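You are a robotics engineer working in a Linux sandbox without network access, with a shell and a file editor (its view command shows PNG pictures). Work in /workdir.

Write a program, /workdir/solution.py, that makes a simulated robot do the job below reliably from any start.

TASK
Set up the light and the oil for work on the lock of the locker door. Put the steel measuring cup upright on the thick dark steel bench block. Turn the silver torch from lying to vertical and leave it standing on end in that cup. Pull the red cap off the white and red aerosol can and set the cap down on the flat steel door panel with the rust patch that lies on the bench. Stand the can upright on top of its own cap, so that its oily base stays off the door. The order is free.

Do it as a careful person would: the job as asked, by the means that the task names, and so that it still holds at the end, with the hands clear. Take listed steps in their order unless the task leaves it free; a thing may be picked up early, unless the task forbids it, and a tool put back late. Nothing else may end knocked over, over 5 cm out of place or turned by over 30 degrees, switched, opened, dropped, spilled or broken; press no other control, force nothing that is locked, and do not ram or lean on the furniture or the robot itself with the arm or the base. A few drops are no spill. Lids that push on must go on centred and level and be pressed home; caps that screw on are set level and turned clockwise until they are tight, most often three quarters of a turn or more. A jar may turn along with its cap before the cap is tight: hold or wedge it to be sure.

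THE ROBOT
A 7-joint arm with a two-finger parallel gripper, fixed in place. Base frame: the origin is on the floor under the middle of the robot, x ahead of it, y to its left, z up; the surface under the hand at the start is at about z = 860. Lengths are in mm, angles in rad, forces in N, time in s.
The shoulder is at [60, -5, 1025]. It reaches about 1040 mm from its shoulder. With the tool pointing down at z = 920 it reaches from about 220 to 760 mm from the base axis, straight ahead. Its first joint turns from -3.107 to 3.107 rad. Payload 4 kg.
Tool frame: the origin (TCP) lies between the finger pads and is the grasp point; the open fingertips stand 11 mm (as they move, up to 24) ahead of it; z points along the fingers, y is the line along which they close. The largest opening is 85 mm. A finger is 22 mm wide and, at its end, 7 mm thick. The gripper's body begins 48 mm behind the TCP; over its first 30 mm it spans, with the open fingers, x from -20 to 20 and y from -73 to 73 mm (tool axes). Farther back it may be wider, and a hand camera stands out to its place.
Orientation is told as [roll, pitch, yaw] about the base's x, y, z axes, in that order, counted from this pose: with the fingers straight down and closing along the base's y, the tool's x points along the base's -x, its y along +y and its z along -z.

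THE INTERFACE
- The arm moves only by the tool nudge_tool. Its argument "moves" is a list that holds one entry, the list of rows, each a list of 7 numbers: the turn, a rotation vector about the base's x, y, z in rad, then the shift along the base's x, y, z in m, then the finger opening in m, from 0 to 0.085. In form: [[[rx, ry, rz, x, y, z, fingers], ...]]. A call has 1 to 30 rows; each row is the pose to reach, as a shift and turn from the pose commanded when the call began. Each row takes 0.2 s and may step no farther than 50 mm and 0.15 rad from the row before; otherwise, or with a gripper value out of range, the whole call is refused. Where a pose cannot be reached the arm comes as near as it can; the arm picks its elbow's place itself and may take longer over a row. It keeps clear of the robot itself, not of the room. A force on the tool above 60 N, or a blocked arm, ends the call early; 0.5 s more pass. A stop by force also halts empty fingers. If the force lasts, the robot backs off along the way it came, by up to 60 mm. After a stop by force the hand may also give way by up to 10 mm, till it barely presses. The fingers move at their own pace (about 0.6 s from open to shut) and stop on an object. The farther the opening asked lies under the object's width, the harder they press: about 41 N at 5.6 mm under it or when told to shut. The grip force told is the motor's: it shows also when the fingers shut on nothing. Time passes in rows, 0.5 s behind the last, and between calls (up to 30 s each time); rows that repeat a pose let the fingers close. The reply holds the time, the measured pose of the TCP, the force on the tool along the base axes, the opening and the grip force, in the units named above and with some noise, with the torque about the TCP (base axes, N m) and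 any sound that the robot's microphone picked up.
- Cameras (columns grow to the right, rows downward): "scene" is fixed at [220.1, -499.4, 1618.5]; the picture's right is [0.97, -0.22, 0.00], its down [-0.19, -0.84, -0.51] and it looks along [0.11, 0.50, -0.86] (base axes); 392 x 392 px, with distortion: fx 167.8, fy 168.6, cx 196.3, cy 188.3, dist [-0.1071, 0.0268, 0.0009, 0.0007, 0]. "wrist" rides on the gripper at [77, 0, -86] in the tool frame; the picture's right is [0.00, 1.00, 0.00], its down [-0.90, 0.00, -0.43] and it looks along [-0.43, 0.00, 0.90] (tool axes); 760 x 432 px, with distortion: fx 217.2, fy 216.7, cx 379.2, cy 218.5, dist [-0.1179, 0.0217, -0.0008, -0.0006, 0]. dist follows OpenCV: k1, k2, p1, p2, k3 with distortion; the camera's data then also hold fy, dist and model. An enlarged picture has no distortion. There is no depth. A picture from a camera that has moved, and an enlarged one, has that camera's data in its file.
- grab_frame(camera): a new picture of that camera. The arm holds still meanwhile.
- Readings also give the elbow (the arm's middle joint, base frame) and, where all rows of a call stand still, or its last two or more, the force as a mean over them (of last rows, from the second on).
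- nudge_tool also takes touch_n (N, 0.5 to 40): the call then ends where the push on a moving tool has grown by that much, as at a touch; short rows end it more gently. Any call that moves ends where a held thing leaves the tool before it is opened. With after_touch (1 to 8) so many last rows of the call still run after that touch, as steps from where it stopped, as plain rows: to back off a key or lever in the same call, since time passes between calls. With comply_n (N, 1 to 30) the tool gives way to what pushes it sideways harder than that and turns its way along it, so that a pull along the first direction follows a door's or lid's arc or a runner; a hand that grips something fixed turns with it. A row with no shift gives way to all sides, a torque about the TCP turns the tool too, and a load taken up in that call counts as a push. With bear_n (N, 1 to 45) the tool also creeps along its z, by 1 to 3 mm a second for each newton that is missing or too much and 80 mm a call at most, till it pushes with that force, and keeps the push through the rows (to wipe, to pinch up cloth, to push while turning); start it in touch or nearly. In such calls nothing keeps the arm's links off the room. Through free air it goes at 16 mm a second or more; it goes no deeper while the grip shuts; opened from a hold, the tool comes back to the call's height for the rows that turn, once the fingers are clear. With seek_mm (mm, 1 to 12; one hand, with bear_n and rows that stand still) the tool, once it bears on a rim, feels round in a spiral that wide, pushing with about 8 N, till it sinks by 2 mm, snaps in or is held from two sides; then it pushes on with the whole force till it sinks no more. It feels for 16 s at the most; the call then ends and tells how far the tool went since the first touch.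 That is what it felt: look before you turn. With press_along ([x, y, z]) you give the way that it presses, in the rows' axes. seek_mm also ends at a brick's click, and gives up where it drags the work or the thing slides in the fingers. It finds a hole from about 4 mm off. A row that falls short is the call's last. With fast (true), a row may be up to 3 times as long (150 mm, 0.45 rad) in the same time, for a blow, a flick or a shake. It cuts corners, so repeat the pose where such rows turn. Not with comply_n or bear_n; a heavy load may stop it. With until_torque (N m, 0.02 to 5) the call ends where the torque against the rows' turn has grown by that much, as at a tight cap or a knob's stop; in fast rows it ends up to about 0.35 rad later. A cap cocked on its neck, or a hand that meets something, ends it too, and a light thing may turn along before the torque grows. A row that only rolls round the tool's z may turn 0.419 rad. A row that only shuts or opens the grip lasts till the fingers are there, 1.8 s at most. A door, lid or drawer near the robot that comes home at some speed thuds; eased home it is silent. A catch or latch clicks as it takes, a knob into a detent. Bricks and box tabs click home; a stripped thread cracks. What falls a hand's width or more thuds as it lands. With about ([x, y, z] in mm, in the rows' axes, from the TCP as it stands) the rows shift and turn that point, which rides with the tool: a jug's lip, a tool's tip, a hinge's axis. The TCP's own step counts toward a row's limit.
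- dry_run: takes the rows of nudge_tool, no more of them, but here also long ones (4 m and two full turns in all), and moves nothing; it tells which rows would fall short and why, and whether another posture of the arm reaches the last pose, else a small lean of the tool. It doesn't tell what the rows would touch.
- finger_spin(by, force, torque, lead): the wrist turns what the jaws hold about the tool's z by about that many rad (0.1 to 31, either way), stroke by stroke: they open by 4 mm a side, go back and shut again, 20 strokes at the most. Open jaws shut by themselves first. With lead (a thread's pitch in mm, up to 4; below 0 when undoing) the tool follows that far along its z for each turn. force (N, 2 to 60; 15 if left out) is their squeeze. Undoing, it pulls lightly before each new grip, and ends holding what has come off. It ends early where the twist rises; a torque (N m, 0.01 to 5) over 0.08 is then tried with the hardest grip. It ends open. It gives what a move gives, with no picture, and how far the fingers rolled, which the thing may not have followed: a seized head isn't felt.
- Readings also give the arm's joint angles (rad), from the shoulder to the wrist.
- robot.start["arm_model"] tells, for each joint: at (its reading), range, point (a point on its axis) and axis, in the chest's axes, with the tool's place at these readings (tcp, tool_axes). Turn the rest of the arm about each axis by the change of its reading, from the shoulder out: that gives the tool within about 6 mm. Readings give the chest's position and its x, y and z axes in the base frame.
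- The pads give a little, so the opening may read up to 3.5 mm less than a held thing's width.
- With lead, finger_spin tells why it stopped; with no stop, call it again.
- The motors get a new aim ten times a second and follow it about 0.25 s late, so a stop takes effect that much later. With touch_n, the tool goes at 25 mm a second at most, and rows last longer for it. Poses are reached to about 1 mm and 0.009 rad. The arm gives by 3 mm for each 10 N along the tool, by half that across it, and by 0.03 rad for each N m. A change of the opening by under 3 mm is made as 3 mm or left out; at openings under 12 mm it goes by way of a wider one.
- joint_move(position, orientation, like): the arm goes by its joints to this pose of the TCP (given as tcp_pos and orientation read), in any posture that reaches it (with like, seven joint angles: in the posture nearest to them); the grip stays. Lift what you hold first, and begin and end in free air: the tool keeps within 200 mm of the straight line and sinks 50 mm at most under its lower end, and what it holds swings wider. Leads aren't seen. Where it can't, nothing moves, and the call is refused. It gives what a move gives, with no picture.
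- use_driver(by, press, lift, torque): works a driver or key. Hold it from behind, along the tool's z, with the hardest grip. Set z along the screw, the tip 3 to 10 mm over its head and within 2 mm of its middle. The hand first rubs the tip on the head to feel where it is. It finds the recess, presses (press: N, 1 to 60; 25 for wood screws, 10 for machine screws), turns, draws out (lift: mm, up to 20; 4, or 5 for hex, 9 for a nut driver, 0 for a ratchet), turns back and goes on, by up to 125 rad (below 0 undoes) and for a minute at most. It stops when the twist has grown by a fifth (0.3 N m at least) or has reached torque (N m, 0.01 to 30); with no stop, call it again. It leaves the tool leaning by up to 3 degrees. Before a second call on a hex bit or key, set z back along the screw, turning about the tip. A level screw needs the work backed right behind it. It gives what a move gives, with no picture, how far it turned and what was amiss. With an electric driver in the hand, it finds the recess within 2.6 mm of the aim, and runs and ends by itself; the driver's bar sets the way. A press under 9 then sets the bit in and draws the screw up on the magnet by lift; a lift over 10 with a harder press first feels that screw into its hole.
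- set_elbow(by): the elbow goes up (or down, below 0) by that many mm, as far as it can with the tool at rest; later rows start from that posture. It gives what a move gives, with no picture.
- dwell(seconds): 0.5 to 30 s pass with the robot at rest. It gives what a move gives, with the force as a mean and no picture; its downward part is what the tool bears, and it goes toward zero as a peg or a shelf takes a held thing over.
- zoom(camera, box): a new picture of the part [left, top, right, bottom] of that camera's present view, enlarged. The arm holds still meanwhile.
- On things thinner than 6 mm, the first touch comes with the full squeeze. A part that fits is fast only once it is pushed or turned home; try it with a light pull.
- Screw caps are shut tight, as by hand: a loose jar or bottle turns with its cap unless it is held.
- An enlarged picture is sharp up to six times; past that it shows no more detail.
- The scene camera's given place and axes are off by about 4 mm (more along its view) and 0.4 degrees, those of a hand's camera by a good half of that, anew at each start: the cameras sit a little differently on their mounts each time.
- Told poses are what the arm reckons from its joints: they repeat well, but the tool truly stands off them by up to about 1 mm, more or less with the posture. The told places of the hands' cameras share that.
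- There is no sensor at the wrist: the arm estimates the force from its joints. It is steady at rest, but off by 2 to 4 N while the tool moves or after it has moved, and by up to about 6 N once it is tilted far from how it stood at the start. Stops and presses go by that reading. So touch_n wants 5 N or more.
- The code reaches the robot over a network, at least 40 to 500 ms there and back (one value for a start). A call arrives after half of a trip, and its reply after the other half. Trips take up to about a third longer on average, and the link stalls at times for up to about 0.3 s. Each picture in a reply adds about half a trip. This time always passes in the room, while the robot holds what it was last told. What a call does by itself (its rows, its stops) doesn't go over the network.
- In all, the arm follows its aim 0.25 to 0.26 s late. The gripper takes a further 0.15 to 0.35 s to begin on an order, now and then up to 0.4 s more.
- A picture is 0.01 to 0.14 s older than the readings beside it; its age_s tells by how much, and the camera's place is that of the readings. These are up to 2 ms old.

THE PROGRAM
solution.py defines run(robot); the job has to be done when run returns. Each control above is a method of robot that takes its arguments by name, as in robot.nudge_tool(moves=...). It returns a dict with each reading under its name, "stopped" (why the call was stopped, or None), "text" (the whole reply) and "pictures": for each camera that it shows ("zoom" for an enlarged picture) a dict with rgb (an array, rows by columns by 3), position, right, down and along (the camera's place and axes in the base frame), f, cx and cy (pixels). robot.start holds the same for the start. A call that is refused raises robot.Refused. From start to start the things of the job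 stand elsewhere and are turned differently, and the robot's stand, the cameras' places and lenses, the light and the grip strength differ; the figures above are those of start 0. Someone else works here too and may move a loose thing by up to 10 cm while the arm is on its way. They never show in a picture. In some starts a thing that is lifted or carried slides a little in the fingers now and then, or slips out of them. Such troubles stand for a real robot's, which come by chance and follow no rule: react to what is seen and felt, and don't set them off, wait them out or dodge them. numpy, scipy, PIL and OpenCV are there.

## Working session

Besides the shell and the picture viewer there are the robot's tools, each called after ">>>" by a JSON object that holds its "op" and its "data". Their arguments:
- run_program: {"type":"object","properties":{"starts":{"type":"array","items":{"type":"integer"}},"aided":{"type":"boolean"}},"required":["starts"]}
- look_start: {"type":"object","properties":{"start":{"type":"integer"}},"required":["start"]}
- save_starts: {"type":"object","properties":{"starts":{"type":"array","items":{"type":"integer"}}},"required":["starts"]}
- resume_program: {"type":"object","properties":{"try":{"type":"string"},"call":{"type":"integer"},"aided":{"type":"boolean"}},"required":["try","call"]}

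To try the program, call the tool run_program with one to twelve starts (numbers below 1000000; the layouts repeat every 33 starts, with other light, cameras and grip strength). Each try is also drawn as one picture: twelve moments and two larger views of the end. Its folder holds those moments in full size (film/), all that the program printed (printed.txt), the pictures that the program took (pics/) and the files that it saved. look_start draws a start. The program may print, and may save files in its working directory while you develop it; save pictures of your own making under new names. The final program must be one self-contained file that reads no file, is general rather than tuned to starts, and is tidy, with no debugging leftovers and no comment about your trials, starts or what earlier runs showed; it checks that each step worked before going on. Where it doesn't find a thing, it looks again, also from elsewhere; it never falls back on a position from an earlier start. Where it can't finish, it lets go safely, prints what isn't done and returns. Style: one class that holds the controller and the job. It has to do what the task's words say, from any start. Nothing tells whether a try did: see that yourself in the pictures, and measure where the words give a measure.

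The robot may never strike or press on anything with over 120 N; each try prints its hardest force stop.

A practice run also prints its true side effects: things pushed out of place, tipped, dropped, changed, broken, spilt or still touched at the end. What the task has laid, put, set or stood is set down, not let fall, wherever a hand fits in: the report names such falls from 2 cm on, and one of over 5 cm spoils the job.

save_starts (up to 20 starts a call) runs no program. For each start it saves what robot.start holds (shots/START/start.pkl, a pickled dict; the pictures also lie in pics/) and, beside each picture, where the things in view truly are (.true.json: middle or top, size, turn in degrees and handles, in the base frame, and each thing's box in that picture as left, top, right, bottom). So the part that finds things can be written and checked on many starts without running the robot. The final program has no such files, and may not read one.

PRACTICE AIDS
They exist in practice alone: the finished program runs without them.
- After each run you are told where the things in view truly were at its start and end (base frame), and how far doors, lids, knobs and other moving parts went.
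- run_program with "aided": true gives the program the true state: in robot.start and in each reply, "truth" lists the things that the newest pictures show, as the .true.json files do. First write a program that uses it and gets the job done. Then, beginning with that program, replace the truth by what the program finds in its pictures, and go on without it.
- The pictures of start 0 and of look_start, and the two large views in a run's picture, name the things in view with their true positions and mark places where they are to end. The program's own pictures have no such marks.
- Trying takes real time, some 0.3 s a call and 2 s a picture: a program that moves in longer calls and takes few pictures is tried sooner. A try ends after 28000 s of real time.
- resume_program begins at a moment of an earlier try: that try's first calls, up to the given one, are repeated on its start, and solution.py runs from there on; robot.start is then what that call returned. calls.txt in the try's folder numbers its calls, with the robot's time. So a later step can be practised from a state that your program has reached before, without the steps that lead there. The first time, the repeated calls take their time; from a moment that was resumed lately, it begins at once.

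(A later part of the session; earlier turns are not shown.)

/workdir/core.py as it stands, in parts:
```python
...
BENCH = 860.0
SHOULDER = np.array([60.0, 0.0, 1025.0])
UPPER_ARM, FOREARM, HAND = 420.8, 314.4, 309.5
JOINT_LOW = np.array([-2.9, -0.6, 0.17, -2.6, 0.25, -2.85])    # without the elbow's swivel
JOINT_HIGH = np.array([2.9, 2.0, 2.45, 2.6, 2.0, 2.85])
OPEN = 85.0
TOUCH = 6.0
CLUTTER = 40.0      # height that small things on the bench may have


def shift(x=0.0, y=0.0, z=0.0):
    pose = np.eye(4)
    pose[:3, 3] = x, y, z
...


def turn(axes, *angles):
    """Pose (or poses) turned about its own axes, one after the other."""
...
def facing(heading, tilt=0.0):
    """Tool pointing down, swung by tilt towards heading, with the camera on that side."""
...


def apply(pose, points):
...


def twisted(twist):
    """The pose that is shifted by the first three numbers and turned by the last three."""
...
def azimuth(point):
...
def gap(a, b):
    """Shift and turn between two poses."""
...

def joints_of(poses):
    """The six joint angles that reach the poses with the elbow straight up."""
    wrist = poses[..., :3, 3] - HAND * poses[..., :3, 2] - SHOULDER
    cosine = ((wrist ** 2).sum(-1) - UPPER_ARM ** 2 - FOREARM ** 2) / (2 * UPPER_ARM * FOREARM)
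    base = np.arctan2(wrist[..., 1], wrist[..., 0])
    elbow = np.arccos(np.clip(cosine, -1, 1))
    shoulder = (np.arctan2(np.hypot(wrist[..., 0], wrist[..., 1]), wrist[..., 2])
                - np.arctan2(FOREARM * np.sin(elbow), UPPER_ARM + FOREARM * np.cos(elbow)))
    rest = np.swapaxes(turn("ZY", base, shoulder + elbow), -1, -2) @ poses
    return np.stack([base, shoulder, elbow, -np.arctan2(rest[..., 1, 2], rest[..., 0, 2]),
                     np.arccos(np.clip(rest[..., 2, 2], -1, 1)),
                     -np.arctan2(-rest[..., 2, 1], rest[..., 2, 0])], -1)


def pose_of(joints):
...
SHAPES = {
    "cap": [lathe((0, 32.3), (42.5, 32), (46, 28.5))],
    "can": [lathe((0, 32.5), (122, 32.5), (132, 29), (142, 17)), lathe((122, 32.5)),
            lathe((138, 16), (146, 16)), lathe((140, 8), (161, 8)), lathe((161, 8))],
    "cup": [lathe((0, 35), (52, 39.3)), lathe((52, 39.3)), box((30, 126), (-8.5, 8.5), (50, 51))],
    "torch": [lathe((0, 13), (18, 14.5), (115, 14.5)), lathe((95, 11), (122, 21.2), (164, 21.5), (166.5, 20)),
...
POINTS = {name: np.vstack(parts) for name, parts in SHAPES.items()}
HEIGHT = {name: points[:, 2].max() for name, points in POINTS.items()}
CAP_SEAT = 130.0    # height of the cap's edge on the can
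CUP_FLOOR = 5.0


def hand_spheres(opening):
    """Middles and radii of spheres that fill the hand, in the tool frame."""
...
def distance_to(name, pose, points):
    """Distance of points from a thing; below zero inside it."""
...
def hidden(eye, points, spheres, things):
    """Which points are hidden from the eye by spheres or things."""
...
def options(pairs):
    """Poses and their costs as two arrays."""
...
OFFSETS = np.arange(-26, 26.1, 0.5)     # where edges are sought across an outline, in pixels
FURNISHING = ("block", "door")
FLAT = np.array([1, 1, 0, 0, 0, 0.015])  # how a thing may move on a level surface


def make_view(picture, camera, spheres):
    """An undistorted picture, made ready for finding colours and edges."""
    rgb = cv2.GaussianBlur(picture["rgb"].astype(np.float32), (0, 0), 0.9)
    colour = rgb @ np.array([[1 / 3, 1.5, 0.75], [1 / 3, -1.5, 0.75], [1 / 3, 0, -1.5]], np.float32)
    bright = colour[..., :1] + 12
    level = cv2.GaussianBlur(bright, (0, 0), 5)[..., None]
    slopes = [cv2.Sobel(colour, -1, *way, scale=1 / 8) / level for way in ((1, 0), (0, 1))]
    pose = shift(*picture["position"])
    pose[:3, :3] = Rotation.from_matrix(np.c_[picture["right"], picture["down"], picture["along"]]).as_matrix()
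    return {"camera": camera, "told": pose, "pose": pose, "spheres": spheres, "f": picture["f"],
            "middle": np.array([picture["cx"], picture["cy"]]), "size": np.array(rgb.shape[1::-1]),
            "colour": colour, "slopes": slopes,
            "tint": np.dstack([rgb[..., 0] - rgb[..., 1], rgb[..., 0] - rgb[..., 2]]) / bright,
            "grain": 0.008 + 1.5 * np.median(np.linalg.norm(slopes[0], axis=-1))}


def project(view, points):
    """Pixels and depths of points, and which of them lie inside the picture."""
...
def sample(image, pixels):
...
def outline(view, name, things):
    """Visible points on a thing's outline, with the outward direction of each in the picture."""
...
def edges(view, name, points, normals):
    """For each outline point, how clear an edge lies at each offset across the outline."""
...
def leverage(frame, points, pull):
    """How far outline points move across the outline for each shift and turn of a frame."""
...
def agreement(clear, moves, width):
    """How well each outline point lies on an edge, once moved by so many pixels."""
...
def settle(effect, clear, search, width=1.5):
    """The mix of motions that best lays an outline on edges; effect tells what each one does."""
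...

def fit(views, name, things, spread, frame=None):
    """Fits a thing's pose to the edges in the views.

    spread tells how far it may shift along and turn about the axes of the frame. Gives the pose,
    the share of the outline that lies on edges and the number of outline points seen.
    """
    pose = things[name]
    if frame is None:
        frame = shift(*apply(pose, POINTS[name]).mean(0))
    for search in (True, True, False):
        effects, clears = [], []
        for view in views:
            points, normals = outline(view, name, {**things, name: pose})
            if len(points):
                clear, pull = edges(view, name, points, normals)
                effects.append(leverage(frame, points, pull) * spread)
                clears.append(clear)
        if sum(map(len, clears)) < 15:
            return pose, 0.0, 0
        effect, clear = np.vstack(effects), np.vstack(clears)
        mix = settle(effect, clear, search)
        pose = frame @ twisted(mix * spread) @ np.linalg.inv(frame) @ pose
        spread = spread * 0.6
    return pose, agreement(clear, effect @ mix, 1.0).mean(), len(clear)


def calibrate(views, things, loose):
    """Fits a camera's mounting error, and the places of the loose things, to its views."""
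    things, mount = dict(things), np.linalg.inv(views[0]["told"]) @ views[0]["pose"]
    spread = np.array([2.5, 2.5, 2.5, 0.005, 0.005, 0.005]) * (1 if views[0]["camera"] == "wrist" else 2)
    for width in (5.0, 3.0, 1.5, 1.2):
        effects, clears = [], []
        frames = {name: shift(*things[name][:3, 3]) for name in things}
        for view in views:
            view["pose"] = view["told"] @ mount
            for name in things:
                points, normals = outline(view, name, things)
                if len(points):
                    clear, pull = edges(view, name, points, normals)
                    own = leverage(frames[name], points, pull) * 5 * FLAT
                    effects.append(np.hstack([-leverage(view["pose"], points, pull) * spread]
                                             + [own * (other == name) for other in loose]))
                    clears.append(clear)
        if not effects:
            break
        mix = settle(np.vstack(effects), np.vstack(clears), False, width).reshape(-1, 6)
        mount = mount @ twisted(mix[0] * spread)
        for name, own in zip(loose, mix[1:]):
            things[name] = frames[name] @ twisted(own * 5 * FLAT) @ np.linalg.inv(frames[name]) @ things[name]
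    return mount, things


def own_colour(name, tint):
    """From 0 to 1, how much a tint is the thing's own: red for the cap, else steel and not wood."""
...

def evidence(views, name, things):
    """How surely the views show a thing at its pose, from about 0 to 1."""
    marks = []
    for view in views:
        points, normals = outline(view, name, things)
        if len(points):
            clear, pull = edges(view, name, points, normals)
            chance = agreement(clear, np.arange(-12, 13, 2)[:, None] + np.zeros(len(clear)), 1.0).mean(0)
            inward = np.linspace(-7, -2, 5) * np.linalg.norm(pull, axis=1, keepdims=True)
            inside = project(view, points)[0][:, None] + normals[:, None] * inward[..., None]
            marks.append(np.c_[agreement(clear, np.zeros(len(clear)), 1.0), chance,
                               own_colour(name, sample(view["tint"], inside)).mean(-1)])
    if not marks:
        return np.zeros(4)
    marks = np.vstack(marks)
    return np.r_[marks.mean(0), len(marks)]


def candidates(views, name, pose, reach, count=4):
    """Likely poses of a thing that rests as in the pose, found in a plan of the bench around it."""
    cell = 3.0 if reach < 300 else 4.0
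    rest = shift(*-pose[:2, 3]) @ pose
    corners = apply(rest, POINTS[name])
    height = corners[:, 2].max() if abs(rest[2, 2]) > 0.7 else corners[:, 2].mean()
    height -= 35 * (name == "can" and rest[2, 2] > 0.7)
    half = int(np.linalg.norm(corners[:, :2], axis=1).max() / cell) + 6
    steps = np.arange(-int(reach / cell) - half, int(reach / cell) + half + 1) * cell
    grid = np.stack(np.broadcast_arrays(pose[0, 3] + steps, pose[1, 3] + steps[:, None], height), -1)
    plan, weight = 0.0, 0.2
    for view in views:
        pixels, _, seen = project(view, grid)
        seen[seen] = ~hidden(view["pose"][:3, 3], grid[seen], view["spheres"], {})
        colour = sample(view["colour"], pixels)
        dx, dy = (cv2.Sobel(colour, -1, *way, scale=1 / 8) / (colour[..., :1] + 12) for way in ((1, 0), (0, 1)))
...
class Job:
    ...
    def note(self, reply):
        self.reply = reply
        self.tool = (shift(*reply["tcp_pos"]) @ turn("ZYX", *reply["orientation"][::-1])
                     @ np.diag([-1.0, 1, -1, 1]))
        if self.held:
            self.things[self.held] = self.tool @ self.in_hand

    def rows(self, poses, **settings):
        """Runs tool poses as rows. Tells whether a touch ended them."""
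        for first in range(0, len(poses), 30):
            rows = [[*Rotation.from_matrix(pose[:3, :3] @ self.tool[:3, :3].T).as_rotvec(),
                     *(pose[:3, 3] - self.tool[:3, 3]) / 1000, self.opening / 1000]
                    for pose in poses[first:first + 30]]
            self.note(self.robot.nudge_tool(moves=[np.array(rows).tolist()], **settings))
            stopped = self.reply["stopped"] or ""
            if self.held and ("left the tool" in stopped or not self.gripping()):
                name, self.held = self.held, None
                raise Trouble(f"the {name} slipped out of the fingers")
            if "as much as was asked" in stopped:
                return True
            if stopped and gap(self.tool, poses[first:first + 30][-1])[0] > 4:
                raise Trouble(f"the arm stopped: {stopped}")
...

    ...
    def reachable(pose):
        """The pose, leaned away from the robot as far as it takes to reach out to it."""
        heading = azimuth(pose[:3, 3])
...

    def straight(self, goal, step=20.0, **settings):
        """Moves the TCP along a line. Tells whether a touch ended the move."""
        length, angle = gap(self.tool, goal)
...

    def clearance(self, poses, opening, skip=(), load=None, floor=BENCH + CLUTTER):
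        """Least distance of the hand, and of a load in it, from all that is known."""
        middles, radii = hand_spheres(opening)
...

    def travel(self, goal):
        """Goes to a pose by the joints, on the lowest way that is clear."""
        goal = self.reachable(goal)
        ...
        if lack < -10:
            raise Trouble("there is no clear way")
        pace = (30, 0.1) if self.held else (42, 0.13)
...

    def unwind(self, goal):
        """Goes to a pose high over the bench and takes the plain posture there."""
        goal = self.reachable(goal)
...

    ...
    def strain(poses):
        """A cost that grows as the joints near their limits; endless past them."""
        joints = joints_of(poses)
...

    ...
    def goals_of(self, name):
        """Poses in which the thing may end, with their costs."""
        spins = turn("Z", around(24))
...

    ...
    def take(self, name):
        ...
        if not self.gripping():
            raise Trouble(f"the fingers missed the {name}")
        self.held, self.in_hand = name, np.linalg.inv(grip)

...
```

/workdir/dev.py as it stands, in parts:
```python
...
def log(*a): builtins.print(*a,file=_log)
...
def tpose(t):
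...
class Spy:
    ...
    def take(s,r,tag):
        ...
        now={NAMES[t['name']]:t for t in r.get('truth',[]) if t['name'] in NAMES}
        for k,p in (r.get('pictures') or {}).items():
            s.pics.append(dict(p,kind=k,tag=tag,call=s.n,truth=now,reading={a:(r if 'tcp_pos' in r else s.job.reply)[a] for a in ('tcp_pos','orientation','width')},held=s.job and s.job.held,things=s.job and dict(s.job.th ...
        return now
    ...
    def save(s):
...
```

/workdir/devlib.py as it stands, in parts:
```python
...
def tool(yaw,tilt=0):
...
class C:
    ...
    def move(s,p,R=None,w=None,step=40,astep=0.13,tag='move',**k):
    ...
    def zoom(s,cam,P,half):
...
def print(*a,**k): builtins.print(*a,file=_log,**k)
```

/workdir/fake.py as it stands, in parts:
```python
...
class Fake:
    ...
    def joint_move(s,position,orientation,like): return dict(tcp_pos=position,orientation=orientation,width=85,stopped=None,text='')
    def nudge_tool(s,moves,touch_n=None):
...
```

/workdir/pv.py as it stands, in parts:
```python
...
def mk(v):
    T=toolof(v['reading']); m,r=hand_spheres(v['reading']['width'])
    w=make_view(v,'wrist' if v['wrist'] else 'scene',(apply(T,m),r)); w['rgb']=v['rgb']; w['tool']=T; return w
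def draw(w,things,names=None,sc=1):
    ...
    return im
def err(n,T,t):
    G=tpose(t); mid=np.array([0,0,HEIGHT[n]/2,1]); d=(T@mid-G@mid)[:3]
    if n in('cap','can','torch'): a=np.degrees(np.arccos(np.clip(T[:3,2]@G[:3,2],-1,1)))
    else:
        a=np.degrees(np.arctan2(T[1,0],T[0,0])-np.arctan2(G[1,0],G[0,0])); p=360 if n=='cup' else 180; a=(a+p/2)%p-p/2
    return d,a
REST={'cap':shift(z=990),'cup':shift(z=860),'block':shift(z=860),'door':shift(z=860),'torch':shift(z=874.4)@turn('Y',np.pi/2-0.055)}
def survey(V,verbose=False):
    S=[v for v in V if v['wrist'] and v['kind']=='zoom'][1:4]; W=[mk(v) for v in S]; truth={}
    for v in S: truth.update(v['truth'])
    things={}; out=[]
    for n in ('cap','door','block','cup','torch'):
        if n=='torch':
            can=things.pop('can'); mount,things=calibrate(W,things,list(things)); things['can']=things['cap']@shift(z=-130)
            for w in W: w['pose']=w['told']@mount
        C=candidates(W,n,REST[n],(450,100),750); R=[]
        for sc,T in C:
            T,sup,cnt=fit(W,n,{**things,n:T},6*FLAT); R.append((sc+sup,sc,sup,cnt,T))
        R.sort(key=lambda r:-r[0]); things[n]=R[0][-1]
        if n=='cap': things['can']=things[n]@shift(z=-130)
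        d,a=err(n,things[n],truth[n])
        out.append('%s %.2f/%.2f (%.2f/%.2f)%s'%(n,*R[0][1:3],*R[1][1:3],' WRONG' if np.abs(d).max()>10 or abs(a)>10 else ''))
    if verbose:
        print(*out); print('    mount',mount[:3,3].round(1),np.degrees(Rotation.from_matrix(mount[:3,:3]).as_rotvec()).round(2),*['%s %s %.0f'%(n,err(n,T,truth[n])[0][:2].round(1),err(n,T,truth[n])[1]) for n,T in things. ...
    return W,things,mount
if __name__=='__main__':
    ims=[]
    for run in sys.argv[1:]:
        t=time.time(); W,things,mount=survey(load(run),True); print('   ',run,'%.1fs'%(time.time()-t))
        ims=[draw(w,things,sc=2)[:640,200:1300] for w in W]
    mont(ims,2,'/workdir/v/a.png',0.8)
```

```bash
cd /workdir && cp -r parts parts_old && python - <<'E'
s=open('parts/c_see.py').read()
s=s.replace('def make_view(picture, camera, spheres):','def make_view(picture, spheres, mount):')
s=s.replace('{"camera": camera, "told": pose, "pose": pose, "spheres"','{"told": pose, "pose": pose @ mount, "spheres"')
s=s.replace(' * (1 if views[0]["camera"] == "wrist" else 2)','')
s=s.replace('FURNISHING = ("block", "door")\n','').replace('FURNISHING','SLABS')
a=s.index('def fit('); b=s.index('def calibrate')
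s=s[:a]+'''def fit(views, name, things, spread, frame=None):
    """Fits a thing's pose to the edges; spread tells how far it may shift and turn in the frame."""
    pose = things[name]
    if frame is None:
        frame = shift(*middle_of(name, pose))
    for search in (True, True, False):
        effects, clears = [], []
        for view in views:
            points, normals = outline(view, name, {**things, name: pose})
            if len(points):
                clear, pull = edges(view, name, points, normals)
                effects.append(leverage(frame, points, pull) * spread)
                clears.append(clear)
        if sum(map(len, clears)) < 15:
            break
        mix = settle(np.vstack(effects), np.vstack(clears), search)
        pose = frame @ twisted(mix * spread) @ np.linalg.inv(frame) @ pose
        spread = spread * 0.6
    return pose


'''+s[b:]
a=s.index('def evidence('); b=s.index('def candidates')
s=s[:a]+'''def evidence(views, name, things):
    """How far the edges and colours in the views bear out a thing's pose, from 0 to 1."""
    edge, colour, count = 0.0, 0.0, 0
    for view in views:
        points, normals = outline(view, name, things)
        if len(points):
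            clear, pull = edges(view, name, points, normals)
            beside = agreement(clear, np.arange(-12, 13, 2)[:, None] + np.zeros(len(points)), 1.0)
            inward = np.linspace(-7, -2, 5) * np.linalg.norm(pull, axis=1, keepdims=True)
            inside = project(view, points)[0][:, None] + normals[:, None] * inward[..., None]
            edge += (beside[6] - beside.mean(0)).sum()
            colour += own_colour(name, sample(view["tint"], inside)).mean(-1).sum()
            count += len(points)
    return edge / (count + 20) * min(0.2 + 1.2 * colour / max(count, 1), 1)


'''+s[b:]
s=s.replace('''    yaws = around(1 if name != "cup" and name not in SLABS and abs(rest[2, 2]) > 0.7 else 48)''','''    yaws = around(1 if name in ("cap", "can", "torch") and upright(pose) else 48)''')
s=s.replace('''    height = corners[:, 2].max() if abs(rest[2, 2]) > 0.7 else corners[:, 2].mean()
    height -= 35 * (name == "can" and rest[2, 2] > 0.7)
''','''    height = corners[:, 2].max() - 35 * (name == "can") if upright(pose) else corners[:, 2].mean()
''')
open('parts/c_see.py','w').write(s)

s=open('parts/b_shapes.py').read()
s=s.replace('''CUP_FLOOR = 5.0
''','''SLABS = ("block", "door")
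RESTS = {   # the ways in which each thing may rest on a level surface
    "cap": [shift(), shift(z=32.2) @ turn("Y", np.pi / 2)],
    "can": [shift(), shift(z=32.5) @ turn("Y", np.pi / 2)],
    "torch": [shift(z=14.4) @ turn("Y", np.pi / 2 - 0.055)],
    "cup": [shift()], "block": [shift()], "door": [shift()],
}
# For each thing to be moved, in order: what it ends on, how high over that one's base, how far
# from its middle at most, the height to come in at, the opening to come with, the least width held.
SUPPORT = {"cap": "door", "can": "cap", "cup": "block", "torch": "cup"}
SEAT = {"cap": 20.0, "can": 46.0, "cup": 50.0, "torch": 5.0}
PLAY = {"cap": 125.0, "can": 7.0, "cup": 18.0, "torch": 22.0}
OVER = {"cap": 45.0, "can": 25.0, "cup": 30.0, "torch": 65.0}
OPENING = {"cap": OPEN, "can": OPEN, "cup": 34.0, "torch": 58.0}
WIDTH = {"cap": 42.0, "can": 50.0, "cup": 1.5, "torch": 20.0}


def upright(pose):
    return pose[2, 2] > 0.7


def middle_of(name, pose):
    return apply(pose, np.array([[0, 0, HEIGHT[name] / 2]]))[0]


def apart(name, a, b):
    """How far a thing has moved between two poses."""
    points = POINTS[name] if name in SLABS + ("cup",) else np.array([[0, 0, 0], [0, 0, HEIGHT[name]]])
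    return np.linalg.norm(apply(a, points) - apply(b, points), axis=-1).max()
''')
open('parts/b_shapes.py','w').write(s)
E
cat > parts/d_job.py <<'E'


class Job:
    """Drives the arm through the job. A step that goes wrong raises RuntimeError."""

    def __init__(self, robot):
        self.robot = robot
        self.things = {}        # name -> pose
        self.placed = set()     # names of the things that were set down in their places
        self.capped = True      # whether the cap sits on the can
        self.held = None        # name of the thing in the fingers
        self.in_hand = None     # its pose in the tool frame
        self.origin = None      # its pose before it was taken
        self.walls = []         # (point, normal) of planes that the hand stays in front of
        self.mount = np.eye(4)  # how the hand's camera sits off its told place
        self.opening = OPEN
        self.note(robot.start)
        self.look()

    # ---------------------------------------------------------------- moving the arm

    def note(self, reply):
        self.reply = reply
        self.tool = (shift(*reply["tcp_pos"]) @ turn("ZYX", *reply["orientation"][::-1])
                     @ np.diag([-1.0, 1, -1, 1]))
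        if self.held:
            self.things[self.held] = self.tool @ self.in_hand

    def rows(self, poses, **settings):
        """Runs tool poses as rows. Tells whether a touch ended them."""
        poses = [step for a, b in zip([self.tool, *poses], poses) for step in between(a, b, 48, 0.145)]
        for first in range(0, len(poses), 30):
            part = poses[first:first + 30]
            rows = [[*Rotation.from_matrix(pose[:3, :3] @ self.tool[:3, :3].T).as_rotvec(),
                     *(pose[:3, 3] - self.tool[:3, 3]) / 1000, self.opening / 1000] for pose in part]
            self.note(self.robot.nudge_tool(moves=[np.array(rows).tolist()], **settings))
            stopped = self.reply["stopped"] or ""
            if self.held and ("left the tool" in stopped or self.reply["width"] < WIDTH[self.held]):
                name, self.held = self.held, None
                raise RuntimeError(f"the {name} has left the fingers")
            if "as much as was asked" in stopped:
                return True
            if stopped and gap(self.tool, part[-1])[0] > 4:
                raise RuntimeError(f"the arm {stopped}")
        return False

    def fingers(self, opening):
        self.opening = opening
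        self.rows([self.tool] * 2)

    @staticmethod
    def reachable(pose):
        """The pose, leaned away from the robot as far as it takes to reach out to it."""
        heading, leans = azimuth(pose[:3, 3]), np.arange(0, 0.9, 0.005)
        leaned = turn("ZYZ", heading, -leans, -heading) @ pose
        leaned[:, :3, 3] = pose[:3, 3]
        joints = joints_of(leaned)
        excess = 9 * (joints[:, 2] < JOINT_LOW[2]) + np.maximum(joints[:, 4] - JOINT_HIGH[4], 0)
        return leaned[np.argmin(excess + 0.6 * leans)]

    def straight(self, goal, step=20.0, **settings):
        """Moves the TCP along a line. Tells whether a touch ended the move."""
        return self.rows([self.reachable(pose) for pose in between(self.tool, goal, step, 0.05)], **settings)

    def clearance(self, poses, opening, skip=(), load=None, floor=BENCH + CLUTTER):
        """Least distance of the hand, and of a load in it, from all that is known."""
        middles, radii = hand_spheres(opening)
        if load is not None:
            middles, radii = np.vstack([middles, load]), np.r_[radii, np.zeros(len(load))]
        points = apply(poses, middles)
        floors = np.where(radii > 15, BENCH + CLUTTER, floor)
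        free = np.minimum(points[..., 2] - floors, np.linalg.norm(points[..., :2] - SHOULDER[:2], axis=-1) - 90)
        for point, normal in self.walls:
            free = np.minimum(free, (points - point) @ normal)
        for name, pose in self.things.items():
            if name not in skip:
                free = np.minimum(free, distance_to(name, pose, points))
        return (free - radii).min(-1)

    def room(self, poses):
        """The clearance of the hand as it is, with what it holds."""
        if self.held:
            return self.clearance(poses, self.reply["width"], (self.held,), apply(self.in_hand, POINTS[self.held][::2]))
        return self.clearance(poses, max(self.opening, self.reply["width"]))

    def travel(self, goal):
        """Goes to a pose by the joints, on the lowest way that is clear."""
        goal, ways = self.reachable(goal), []
        for rise in (0, 25, 50, 80, 120, 170, 230):
            top = min(self.tool[2, 3], goal[2, 3]) + rise
            stops = [self.tool] + [self.reachable(shift(z=top - end[2, 3]) @ end) if top > end[2, 3] else end
                                   for end in (self.tool, goal)] + [goal]
            joints = joints_of(np.array(stops))
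            joints[1:] = np.clip(joints[1:], JOINT_LOW, JOINT_HIGH)
            way = pose_of(np.vstack([np.linspace(a, b, 60) for a, b in zip(joints, joints[1:])]))
            free = self.room(way)
            ways.append((min(free.min() - min(free[0] - 2, free[-1] - 2, 15), 0), -rise, way))
        lack, _, way = max(ways, key=lambda entry: entry[:2])
        if lack < -10:
            raise RuntimeError("there is no clear way")
        pace = (30, 0.1) if self.held else (42, 0.13)
        reached = np.r_[0, np.cumsum(np.max(np.array([gap(a, b) for a, b in zip(way, way[1:])]) / pace, axis=1))]
        count, ease = int(reached[-1]) + 4, min(0.9, reached[-1] / 2)
        marks = np.interp(np.arange(count) + 1, [0, 2, count - 2, count], [0, ease, reached[-1] - ease, reached[-1]])
        self.rows(list(pose_of(np.stack([np.interp(marks, reached, angles) for angles in joints_of(way).T], -1))))

    def unwind(self, goal):
        """Goes to a pose high over the bench and takes the plain posture there."""
        angles = Rotation.from_matrix(goal[:3, :3] @ np.diag([-1.0, 1, -1])).as_euler("xyz")
        self.note(self.robot.joint_move(position=goal[:3, 3].tolist(), orientation=angles.tolist(),
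                                        like=np.insert(joints_of(goal), 2, 0).tolist()))

    # ---------------------------------------------------------------- looking

    def picture(self, camera):
        height, width = self.robot.start["pictures"][camera]["rgb"].shape[:2]
        return self.robot.zoom(camera=camera, box=[0, 0, width, height])["pictures"]["zoom"]

    def spheres(self, tool):
        middles, radii = hand_spheres(self.reply["width"])
        return apply(tool, middles), radii

    def look(self):
        """Takes a new view with the hand's camera and notes how a held thing sits in the fingers."""
        self.view = make_view(self.picture("wrist"), self.spheres(self.tool), self.mount)
        self.eye = np.linalg.inv(self.tool) @ self.view["pose"]
        if self.held:
            spread = np.array([5, 1.5, 5, 0.05 if self.held == "cup" else 0.008, 0.05, 0.008])
            pose = fit([self.view], self.held, self.things, spread, self.tool)
            if evidence([self.view], self.held, {**self.things, self.held: pose}) > SURE:
                self.things[self.held], self.in_hand = pose, np.linalg.inv(self.tool) @ pose
        return self.view

    def possible(self, name, pose):
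        """Whether a thing could rest at a pose: borne by something and inside nothing."""
        points, middle = apply(pose, POINTS[name]), middle_of(name, pose)
        low, high = points[:, 2].min(), points[:, 2].max()
        borne = low < BENCH + 8 or name == "cap" and self.capped
        for other, where in self.things.items():
            if other not in (name, self.held):
                borne = borne or distance_to(other, where, np.array([*middle[:2], low - 0.5])) < 4
                probes = middle + 0.8 * (points - middle)
                probes[:, 2] = np.clip(apply(where, POINTS[other])[:, 2].max() - 0.5, low + 8, max(high, low + 8))
                nested = {name, other} in ({"cap", "can"}, {"cup", "torch"}) and upright(pose) and upright(where)
                if not nested and distance_to(other, where, probes).min() < 0:
                    return False
        return borne

    def locate(self, views, name, guesses, reach):
        """Finds a thing within reach of the guessed poses. Tells whether it did."""
        others = {other: pose for other, pose in self.things.items() if not (self.capped and other == "can")}
        found = [(0.0, 0.0, None)]
        for guess in guesses:
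            likely = candidates(views, name, guess, reach)
            for likeness, pose in likely + [(likely[0][0] + 0.1, guess)] * (guess is self.things.get(name)):
                if self.possible(name, pose):
                    pose = fit(views, name, {**others, name: pose}, 6 * FLAT)
                    sureness = evidence(views, name, {**others, name: pose})
                    found.append((sureness + 0.25 * likeness, sureness, pose))
        _, sureness, pose = max(found, key=lambda entry: entry[0])
        self.found = found
        if sureness > SURE:
            self.things[name] = pose
            if name == "cap" and self.capped:
                self.things["can"] = pose @ shift(z=-CAP_SEAT)
        return sureness > SURE

    def spot(self, name):
        """Looks for a thing near its known pose in the last view. Gives how far it has moved."""
        known = self.things[name]
        if not self.locate([self.view], name, [known], 130):
            return np.inf
        return apart(name, known, self.things[name])

    def overviews(self, heading, distance, first_move):
        """Views from high over the bench: round a heading, then on along the bench to the right."""
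        for swing, farther, spin in ((0.1, 0, 1.2), (0, 0, 0), (-0.35, 0, -1.2), (-0.8, 70, 0),
                                     (-1.15, 70, 0), (-0.4, 100, 0), (0.2, 100, 0), (0.4, 0, 0.6)):
            pose = (shift(*SHOULDER[:2]) @ turn("Z", heading + swing) @ shift(distance + farther, 0, BENCH + 370)
                    @ facing(spin, 0.3))
            if self.room(self.reachable(pose)) > 20 and (self.walls or swing < 0.15):
                first_move(self.reachable(pose))
                first_move = self.travel
                yield self.look()

    def survey(self):
        """Finds all things, and how the hand's camera sits on its mount."""
        middle = shift(*SHOULDER[:2]) @ turn("Z", azimuth(self.tool[:3, 3])) @ shift(350, 0, BENCH)
        guesses = {"cap": middle @ shift(z=CAP_SEAT), "door": middle, "block": middle, "cup": middle,
                   "torch": middle @ RESTS["torch"][0]}
        scene = make_view(self.picture("scene"), self.spheres(self.tool), np.eye(4))
        likeness, cap = max((candidates([view], "cap", guesses["cap"], 600)[0] for view in (self.view, scene)),
                            key=lambda entry: entry[0])
        self.first = likeness, cap
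        views = []
        for view in self.overviews(azimuth((cap if likeness > 0.55 else self.tool)[:3, 3]), 400, self.unwind):
            views.append(view)
            if len(views) < 4:
                continue
            for name, guess in guesses.items():
                if name == "torch" and self.things:
                    self.align(views)
                if name not in self.things:
                    self.locate(views, name, [guess], 850)
            if "door" in self.things:
                door = self.things["door"]
                behind = door[:3, 1] * np.sign((door[:3, 3] - SHOULDER) @ door[:3, 1])
                left = np.cross([0, 0, 1], behind)
                self.walls = [(door[:3, 3] + TO_CABINET * left, -left), (door[:3, 3] + TO_LOCKER * behind, -behind)]
            if len(self.things) == len(SHAPES):
                return

    def align(self, views):
        """Fits the camera's mounting error and the places of the things to views of them at rest."""
        things = {name: pose for name, pose in self.things.items() if name != "can"}
        self.mount, things = calibrate(views, things)
        self.things.update(things)
        if "cap" in things:
            self.things["can"] = things["cap"] @ shift(z=-CAP_SEAT)

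    def search(self, name):
        """Looks from high up for a thing that is not where it was thought to be."""
        last = self.things[name]
        if name == "cap" and self.capped:
            guesses = [last]
        else:
            levels = [0] + [HEIGHT[slab] for slab in SLABS if name not in SLABS]
            guesses = [shift(*last[:2, 3], BENCH + level) @ rest for level in levels for rest in RESTS[name]]
            if name in ("cap", "can", "torch"):
                other, level = ("can", CAP_SEAT) if name == "cap" else (SUPPORT[name], SEAT[name])
                guesses += [shift(*self.things[other][:3, 3]) @ shift(z=level)] if other in self.things else []
        views = []
        distance = np.clip(np.linalg.norm(last[:2, 3] - SHOULDER[:2]) - 100, 380, 500)
        for view in self.overviews(azimuth(last[:3, 3]), distance, self.travel):
            views.append(view)
            if len(views) >= 3 and self.locate(views, name, guesses, 350 if len(views) < 5 else 700):
                return
        raise RuntimeError(f"the {name} is nowhere to be seen")

    def in_sight(self, name, tool):
        """The share of a thing that the hand's camera sees from a tool pose."""
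        eye, points = tool @ self.eye, apply(self.things[name], SHAPES[name][0])
        others = {other: tool @ self.in_hand if other == self.held else pose
                  for other, pose in self.things.items() if other != name}
        return np.mean(project({**self.view, "pose": eye}, points)[2]
                       & ~hidden(eye[:3, 3], points, self.spheres(tool), others))

    def go_to_see(self, name, poses, costs):
        """Goes to that one of the tool poses which shows a thing best for its cost."""
        poses = np.array([self.reachable(pose) for pose in poses])
        costs = costs + np.minimum(self.strain(poses), 5) + np.maximum(15 - self.room(poses), 0) / 5
        best = min(np.argsort(costs)[:30], key=lambda i: costs[i] - 10 * min(self.in_sight(name, poses[i]), 0.6))
        self.travel(poses[best])
        self.look()

    # ---------------------------------------------------------------- choosing grips and places

    @staticmethod
    def strain(poses):
        """A cost that grows as the joints near their limits; endless past them."""
        joints = joints_of(poses)
        margin = np.minimum(joints - JOINT_LOW, JOINT_HIGH - joints)
        cost = (np.maximum(0.35 - margin, 0) ** 2).sum(-1) * 8 + 0.15 * np.abs(joints[..., [3, 5]]).sum(-1)
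        return np.where(margin.min(-1) > 0, cost, np.inf)

    def crowding(self, poses, name):
        """A cost that grows as the hand, on its way to a grip, nears other things; endless where it meets them."""
        back = np.array([shift(z=-z) for z in (0, 35, 70)])
        skip = (name, "can") if name == "cap" and self.capped else (name,)
        free = self.clearance(poses[:, None] @ back, OPENING[name], skip, floor=BENCH - 8).min(-1)
        return np.where(free > 3, (np.maximum(30 - free, 0) / 15) ** 2, np.inf)

    def grips_of(self, name):
        """Tool poses in the thing's frame, with their costs."""
        spins = (0, np.pi)
        if name == "cap" and upright(self.things[name]):
            return options((shift(z=CAP_GRIP if self.capped else 26) @ facing(a), 0) for a in around(24))
        if name == "cap":
            return options((shift(z=26) @ facing(a, 0.75) @ turn("Z", spin), 0) for a in around(24) for spin in spins)
        if name == "cup":
            return options((turn("Z", a) @ shift(35, 0, 42) @ facing(side), np.cos(a) / 2)
                           for a in around(24) if np.cos(a) < 0.6 for side in (np.pi / 2, -np.pi / 2))
        if name == "can":
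            return options((shift(z=103) @ facing(a, tilt) @ turn("Z", spin) @ shift(z=-3),
                            2 * abs(tilt - 0.9) + 3 * (spin == 0))
                           for a in around(24) for tilt in (0.8, 0.9, 1.05, 1.2) for spin in spins)
        return options((shift(z=87) @ facing(a, tilt) @ turn("Z", spin) @ shift(z=-depth),
                        1.5 * abs(tilt - 1.1) + 0.2 * depth + (spin == 0))
                       for a in around(48) for tilt in (1.0, 1.15, 1.3, 1.45, 1.6, 1.75)
                       for spin in spins for depth in (6, 8, 10))

    def goals_of(self, name):
        """Poses in which the thing may end, with their costs."""
        seat = self.things[SUPPORT[name]] @ shift(z=SEAT[name])
        heading = azimuth(seat[:3, 3])
        if name == "cap":
            spots = [(seat @ shift(x, y), (x / 120) ** 2 + (y / 50) ** 2)
                     for x in (-70, -35, 0, 35, 70) for y in (-54, -42, -28, 0, 28, 42, 54)]
            return options((shift(*spot[:3, 3]) @ turn("ZYZ", heading, -lean, a), cost + 40 * lean)
                           for spot, cost in spots for lean in (0, 0.025, 0.05, 0.1) for a in around(12))
        return options((shift(*seat[:3, 3]) @ turn("Z", heading + a), (1 - np.cos(a)) * (name == "cup"))
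                       for a in around(24))

    def plan(self, name):
        """The cheapest pair of a grip and a goal for a thing, held or not."""
        if self.held:
            grips, costs = np.linalg.inv(self.in_hand)[None], np.zeros(1)
        else:
            grips, costs = self.grips_of(name)
            costs += self.strain(self.things[name] @ grips) + self.crowding(self.things[name] @ grips, name)
            best = np.argsort(costs)[:100]
            grips, costs = grips[best], costs[best]
        goals, goal_costs = self.goals_of(name)
        places = goals @ grips[:, None]
        swing = np.abs(joints_of(places) - joints_of(self.things[name] @ grips)[:, None]).sum(-1)
        total = (costs[:, None] + goal_costs + self.strain(places) + 0.1 * swing).ravel()
        best = np.argsort(total)[:3000]
        total = total[best] + self.crowding(places.reshape(-1, 4, 4)[best], name)
        if not np.isfinite(total.min()):
            raise RuntimeError(f"there is no way to move the {name}")
        grip, goal = divmod(best[total.argmin()], len(goals))
        return grips[grip], goals[goal]

    # ---------------------------------------------------------------- taking and setting down

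    def approach(self, name, grip):
        """Brings the open fingers round a thing, looking again on the way. Tells whether it stayed put."""
        self.travel(self.things[name] @ grip @ shift(z=-100))
        self.look()
        moved = self.spot(name)
        if moved == np.inf:
            self.search(name)
        if moved > 20:
            return False
        self.straight(self.things[name] @ grip @ shift(z=-55))
        self.look()
        if self.spot(name) < 10:
            pick = self.things[name] @ grip
            self.straight(pick @ shift(z=-45))
            if not self.straight(pick, step=5, touch_n=TOUCH) or gap(self.tool, pick)[0] < 4:
                self.look()
                if self.spot(name) < 8:
                    self.straight(pick)
                    return True
        self.straight(self.tool @ shift(z=-70))
        return False

    def take(self, name):
        self.opening = OPENING[name]
        for _ in range(5):
            if self.approach(name, self.plan(name)[0]):
                break
        else:
            raise RuntimeError(f"the fingers cannot get round the {name}")
        self.origin = self.things[name]
        in_hand = np.linalg.inv(self.tool) @ self.origin
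        self.fingers(0.0)
        if self.reply["width"] < WIDTH[name]:
            raise RuntimeError(f"the fingers missed the {name}")
        self.held, self.in_hand = name, in_hand
        if name == "cap" and self.capped:
            self.pull_cap()
        self.straight(shift(z=self.origin[2, 3] + 62 - self.things[name][2, 3]) @ self.tool, step=10)
        self.look()

    def loosen_cap(self, pick):
        """Works the gripped cap loose while the fingertips bear on the can's shoulder."""
        for lower in (0.7, 1.3, 0.0):
            if "pop" in self.reply["text"]:
                return
            self.fingers(74.0)
            self.straight(shift(z=-lower) @ pick)
            self.fingers(0.0)
        for press, rock in ((2, 0.06), (5, 0.1), (8, 0.14)):
            for share in (0, 0.5, 1, 0, -0.5, -1, 0):
                if "pop" in self.reply["text"]:
                    return
                self.rows([shift(z=-press) @ pick @ turn("X", share * rock)])

    def pull_cap(self):
        """Pulls the gripped cap off and sees that the can stays behind."""
        pick = shift(z=BENCH + CAP_SEAT + CAP_GRIP - self.tool[2, 3]) @ self.tool
        standing = self.things["can"]
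        for _ in range(4):
            self.loosen_cap(pick)
            self.straight(shift(z=14) @ pick, step=3)
            self.look()
            fits = [fit([self.view], "can", {**self.things, "can": shift(z=rise) @ standing},
                        np.array([2.5, 2.5, 1, 0, 0, 0])) for rise in (0, 14)]
            stays, follows = (evidence([self.view], "can", {**self.things, "can": pose}) for pose in fits)
            self.pulled = stays, follows
            if stays > follows:
                self.capped = False
                return
            self.straight(shift(z=-2) @ pick, step=2, touch_n=TOUCH)
            self.fingers(74.0)
            self.straight(pick)
            self.fingers(0.0)
        self.held = None
        raise RuntimeError("the cap does not come off")

    def carry(self, name):
        """Brings the held thing to where its support is in sight. Gives its goal in the support's frame."""
        below = SUPPORT[name]
        for _ in range(5):
            known, (grip, goal) = self.things[below], self.plan(name)
            over = shift(z=OVER[name]) @ goal @ grip
            heading = np.arctan2(over[1, 2], over[0, 2])
            self.go_to_see(below, *options(
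                (shift(*turn("Z", heading)[:3, :3] @ (-back, side, up)) @ over, np.linalg.norm((back, side, up)) / 100)
                for back in (0, 60, 120, 180) for side in (0, -70, 70, -130, 130) for up in (0, 40)))
            moved = self.spot(below)
            if moved < 20:
                return np.linalg.inv(known) @ goal
            if moved == np.inf:
                self.search(below)
        raise RuntimeError(f"the {below} does not stay in place")

    def put(self, name):
        """Sets the held thing down on its support, aiming anew from each look, and lets go."""
        below, goal = SUPPORT[name], self.carry(name)

        def place():
            return self.things[below] @ goal @ np.linalg.inv(self.in_hand)

        if gap(self.tool, shift(z=OVER[name]) @ place())[0] > 30:
            self.travel(shift(z=OVER[name]) @ place())
            self.look()
        self.straight(shift(z=OVER[name]) @ place())
        for tries in range(4):
            self.straight(shift(z=12) @ place(), step=10)
            self.look()
            if self.in_sight(below, self.tool) > 0.25 and self.spot(below) > 12:
                self.straight(shift(z=OVER[name]) @ self.tool)
                raise RuntimeError(f"the {below} has moved")
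            self.straight(shift(z=10) @ place())
            touched = self.straight(shift(z=-10) @ place(), step=2, touch_n=TOUCH)
            self.look()
            offset, angle = gap(self.things[name], self.things[below] @ goal)
            if touched and offset < 4 + 2 * tries + 3 * (name != "can") and angle < 0.05 + 0.03 * tries:
                break
            self.straight(shift(z=10) @ self.tool)
        else:
            self.straight(shift(z=OVER[name]) @ self.tool)
            raise RuntimeError(f"the {name} does not come to stand on the {below}")
        self.held = None
        self.things[name] = shift(*self.things[name][:2, 3], self.things[below][2, 3] + SEAT[name]) @ level(self.things[name])
        self.fingers(OPENING[name])
        self.straight(self.tool @ shift(z=-100), step=12)
        self.look()
        self.placed.add(name)
        self.check(name)

    def check(self, name):
        """Sees whether a thing that was set down stands in its place, from elsewhere if need be."""
        below = SUPPORT[name]
        if self.spot(name) == np.inf:
            self.go_round(name)
            if self.spot(name) == np.inf:
                self.search(name)
        if self.in_sight(below, self.tool) > 0.25:
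            self.spot(below)
        x, y, z = (np.linalg.inv(self.things[below]) @ self.things[name])[:3, 3]
        if not (upright(self.things[name]) and abs(z - SEAT[name]) < 4 and np.hypot(x, y) < PLAY[name]):
            self.placed.discard(name)
            raise RuntimeError(f"the {name} is not in its place")

    def go_round(self, name):
        """Looks at a thing aslant, from another side."""
        middle = middle_of(name, self.things[name])
        poses = np.array([shift(*middle) @ facing(a, 0.7) @ turn("Z", spin) @ shift(z=-190)
                          for a in around(16) for spin in (0, np.pi)])
        swing = np.abs(joints_of(poses) - joints_of(self.tool)).sum(-1)
        self.go_to_see(name, poses, 0.3 * swing + 5 * (swing < 0.8))

    # ---------------------------------------------------------------- the job

    def recover(self, name):
        """Draws the empty hand back after a mishap and looks where the thing is now."""
        if not self.held:
            self.fingers(max(OPENING[name], self.reply["width"]))
            self.straight(shift(z=30) @ self.tool @ shift(z=-70))
            self.search(name)

    def let_go(self):
        """Sets down what is still held where it came from, and takes the hand clear."""
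        if self.held:
            name = self.held
            self.travel(shift(z=62) @ self.origin @ np.linalg.inv(self.in_hand))
            self.straight(shift(z=-80) @ self.tool, step=3, touch_n=TOUCH)
            self.held = None
            self.fingers(OPENING[name])
            self.straight(self.tool @ shift(z=-100), step=12)

    def run(self):
        self.survey()
        mishaps = dict.fromkeys(SUPPORT, 0)
        for _ in range(30):
            due = [name for name, below in SUPPORT.items()
                   if name not in self.placed and mishaps[name] < 5 and name in self.things
                   and below in self.things and (below in self.placed or below in SLABS)]
            name = self.held or (due[0] if due else "can")
            try:
                if self.held and name not in due:
                    self.let_go()
                elif due:
                    if not self.held:
                        self.take(name)
                    self.put(name)
                else:
                    if name in self.placed:
                        self.go_round(name)
                        self.check(name)
                    break
            except (RuntimeError, self.robot.Refused) as error:
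                print(f"While moving the {name}: {error}")
                mishaps[name] += 1
                try:
                    self.recover(name)
                except (RuntimeError, self.robot.Refused) as error:
                    print(f"While looking for the {name}: {error}")
        for name, below in SUPPORT.items():
            if name not in self.placed:
                print(f"Not done: the {name} does not stand on the {below}.")


def run(robot):
    Job(robot).run()
E
python - <<'E'
s=open('/workdir/parts/a_head.py').read()
s=s.replace('''def joints_of''','''def between(a, b, step, angle):
    """Even steps from one pose to another, none longer than step or turning more than angle."""
    count = int(np.max(np.divide(gap(a, b), (step, angle)))) + 1
    swing = Rotation.from_matrix(a[:3, :3].T @ b[:3, :3]).as_rotvec()
    shares = np.arange(1, count + 1) / count
    poses = a + shares[:, None, None] * (b - a)
    poses[:, :3, :3] = a[:3, :3] @ Rotation.from_rotvec(shares[:, None] * swing).as_matrix()
    return list(poses)


def level(pose):
    """The turn of a pose about the vertical alone."""
    return turn("Z", np.arctan2(pose[1, 0], pose[0, 0]))


def joints_of''',1)
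s=s.replace('''CLUTTER = 40.0      # height that small things on the bench may have
''','''CLUTTER = 40.0      # height that small things on the bench may have
TO_CABINET = 315.0  # free room from the middle of the door panel to the cabinet on its left
TO_LOCKER = 140.0   # and to the locker box behind it
SURE = 0.14         # the evidence from which a thing counts as seen
''')
open('/workdir/parts/a_head.py','w').write(s)
s=open('/workdir/parts/b_shapes.py').read()
s=s.replace('''SLABS =''','''CAP_GRIP = 16.3     # height of the TCP over that edge at which the fingertips bear on the can
SLABS =''',1)
open('/workdir/parts/b_shapes.py','w').write(s)
s=open('/workdir/parts/c_see.py').read()
s=s.replace('def calibrate(views, things, loose):','def calibrate(views, things):').replace('the places of the loose things','the places of the things').replace('for other in loose','for other in things').replace('zip(loose, mix','zip(things, mix')
open('/workdir/parts/c_see.py','w').write(s)
s=open('/workdir/pv.py').read()
s=s.replace("w=make_view(v,'wrist' if v['wrist'] else 'scene',(apply(T,m),r))","w=make_view(v,(apply(T,m),r),v.get('mount',np.eye(4)) if v['wrist'] else np.eye(4))")
open('/workdir/pv.py','w').write(s)
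s=open('/workdir/dev.py').read()
s=s.replace("things=s.job and dict(s.job.things)))","things=s.job and dict(s.job.things),mount=s.job.mount if s.job else np.eye(4)))")
s=s.replace("(r if 'tcp_pos' in r else s.job.reply)","(r if 'tcp_pos' in r else s.job.reply if s.job else s.start)")
s=s[:s.index('def go(')]+'''def err(n,T,t):
    G=tpose(t); mid=np.array([0,0,HEIGHT[n]/2,1]); d=(T@mid-G@mid)[:3]
    if n in('cap','can','torch'): a=np.degrees(np.arccos(np.clip(T[2,2],-1,1)))-t['tilt'] if n!='torch' else np.degrees(np.arccos(np.clip(T[:3,2]@G[:3,2],-1,1)))
    else:
        a=np.degrees(np.arctan2(T[1,0],T[0,0])-np.arctan2(G[1,0],G[0,0])); p=360 if n=='cup' else 180; a=(a+p/2)%p-p/2
    return d,a
def caller(): return '.'.join(x.name for x in traceback.extract_stack()[-6:-2] if x.name not in ('run','go','<module>','spot','locate','look','_run','main'))
class Logged(Job):
    def off(s,n):
        t=s.robot.truth.get(n)
        if not t or n not in s.things: return ''
        d,a=err(n,s.things[n],t); return 'err %s %.0f%s'%(d.round(1).tolist(),a,' WRONG' if np.abs(d).max()>6 or abs(a)>8 else '')
    def locate(s,views,n,guesses,reach):
        if reach==850 and n=='cap': log('  SEE first %.2f'%s.first[0],(s.first[1][:2,3]-s.robot.truth['cap']['centre'][:2]).round() if s.robot.truth else '')
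        ok=super().locate(views,n,guesses,reach); F=sorted(s.found,key=lambda e:-e[0]); b=F[0]
        o=[e for e in F[1:] if e[2] is None or apart(n,e[2],b[2])>12] or [(0,0)]
        log('  SEE',caller(),n,'%.2f/%.2f (%.2f/%.2f)'%(*b[:2],*o[0][:2]),s.off(n),'' if ok else 'UNSEEN'); return ok
    def look(s):
        v=super().look()
        if s.held: log('  HAND',caller(),s.held,'%.2f'%evidence([v],s.held,s.things),s.off(s.held))
        return v
    def align(s,views):
        super().align(views); log('  MOUNT',s.mount[:3,3].round(1),*[n+' '+s.off(n) for n in s.things if n!='can'])
    def pull_cap(s):
        try: super().pull_cap()
        finally: log('  PULL',np.round(getattr(s,'pulled',0),2))
def go(cls,robot):
    core.print=lambda *a:(log('PRINT',*a),builtins.print(*a))
    spy=Spy(robot); job=cls(spy); spy.job=job
    try: job.run()
    except Exception as e:
        log('FAILED',traceback.format_exc()[-700:]); builtins.print('FAILED',repr(e))
    spy.save()
'''
open('/workdir/dev.py','w').write(s)
E
cat > solution.py <<'E'
import sys; sys.path.insert(0,'/workdir')
from dev import *
def run(robot): go(Logged,robot)
E
cp solution.py devsol.py; sh build.sh; python -c "import core"; python -m pyflakes core.py 2>/dev/null
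```

```text
(no output)
```

>>> {"op": "run_program", "data": {"starts": [1,5], "aided": true}}

```text
start 1: the program ran to its end; ended at 123 s after 66 calls; force stops 0; side effects: none; picture: runs/018_start1/film.png
truly, at the start (base frame, mm): measuring cup middle [574.0, 85.0, 886.0], turned -159.0 degrees; steel bench block middle [227.0, 537.0, 885.0], turned -46.0 degrees; torch middle [751.0, -24.0, 882.0], turned 126.0 degrees; penetrating oil can middle [504.0, 237.0, 941.0], turned 72.0 degrees; locker box door panel middle [501.0, 539.0, 870.0], turned -47.0 degrees; lid middle [504.0, 237.0, 1013.0], turned 72.0 degrees
truly, at the end (base frame, mm): measuring cup middle [251.0, 574.0, 936.0], turned 59.0 degrees; steel bench block middle [227.0, 537.0, 885.0], turned -46.0 degrees; torch middle [230.0, 536.0, 997.0], turned 137.0 degrees; penetrating oil can middle [504.0, 237.0, 941.0], turned 72.0 degrees; locker box door panel middle [501.0, 539.0, 870.0], turned -47.0 degrees; lid middle [504.0, 237.0, 1013.0], turned 72.0 degrees; locker box door lock barrel middle [397.0, 620.0, 870.0], turned to -0.0 degrees (shut 0.0, open 360.0); sanding block middle [297.0, 721.0, 875.0], turned 40.0 degrees
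truly, parts that move: locker box hinge turns from 0 (shut) to 95 (open) degrees: 0 at the start, 0 to 0 on the way, 0 at the end; left fixing tab turns from 0 (shut) to 60 (open) degrees: 50 at the start, 50 to 50 on the way, 50 at the end; left bench drawer slides from 0 (shut) to 320 (open) mm: 0 at the start, 0 to 0 on the way, 0 at the end; bent end of the strip turns from 0 (shut) to 60 (open) degrees: 35 at the start, 35 to 35 on the way, 35 at the end; locker box door lock barrel turns from 0 (shut) to 360 (open) degrees: -0 at the start, -0 to -0 on the way, -0 at the end
Not done: the cap does not stand on the door.
Not done: the can does not stand on the cap.

start 5: the program ran to its end; ended at 242 s after 95 calls; force stops 0; side effects: none; picture: runs/018_start5/film.png
truly, at the start (base frame, mm): measuring cup middle [499.0, 105.0, 886.0], turned -102.0 degrees; steel bench block middle [172.0, 493.0, 885.0], turned -104.0 degrees; torch middle [784.0, -166.0, 882.0], turned -58.0 degrees; penetrating oil can middle [416.0, 216.0, 941.0], turned 3.0 degrees; locker box door panel middle [466.0, 503.0, 870.0], turned -47.0 degrees; lid middle [416.0, 216.0, 1013.0], turned 3.0 degrees
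truly, at the end (base frame, mm): measuring cup middle [194.0, 530.0, 936.0], turned 64.0 degrees; steel bench block middle [172.0, 493.0, 885.0], turned -104.0 degrees; torch middle [854.0, -39.0, 881.0], turned -18.0 degrees; penetrating oil can middle [416.0, 216.0, 941.0], turned 3.0 degrees; locker box door panel middle [466.0, 503.0, 870.0], turned -47.0 degrees; lid middle [416.0, 216.0, 1013.0], turned 3.0 degrees
truly, parts that move: middle bench drawer slides from 0 (shut) to 320 (open) mm: 0 at the start, 0 to 0 on the way, 0 at the end; locker box hinge turns from 0 (shut) to 95 (open) degrees: 0 at the start, 0 to 0 on the way, 0 at the end; locker box door stop turns from -45 (shut) to 60 (open) degrees: 40 at the start, 40 to 40 on the way, 40 at the end; left bench drawer slides from 0 (shut) to 320 (open) mm: 0 at the start, 0 to 0 on the way, 0 at the end; right fixing tab turns from 0 (shut) to 60 (open) degrees: 50 at the start, 50 to 50 on the way, 50 at the end; locker box door lock barrel turns from 0 (shut) to 360 (open) degrees: -0 at the start, -0 to -0 on the way, -0 at the end; right bench drawer slides from 0 (shut) to 320 (open) mm: 0 at the start, 0 to 0 on the way, 0 at the end; bent end of the strip turns from 0 (shut) to 60 (open) degrees: 35 at the start, 35 to 35 on the way, 35 at the end
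While moving the torch: the torch has left the fingers
While moving the torch: there is no way to move the torch
While moving the torch: there is no way to move the torch
While moving the torch: there is no way to move the torch
While moving the torch: there is no way to move the torch
Not done: the cap does not stand on the door.
Not done: the can does not stand on the cap.
Not done: the torch does not stand on the cup.
```

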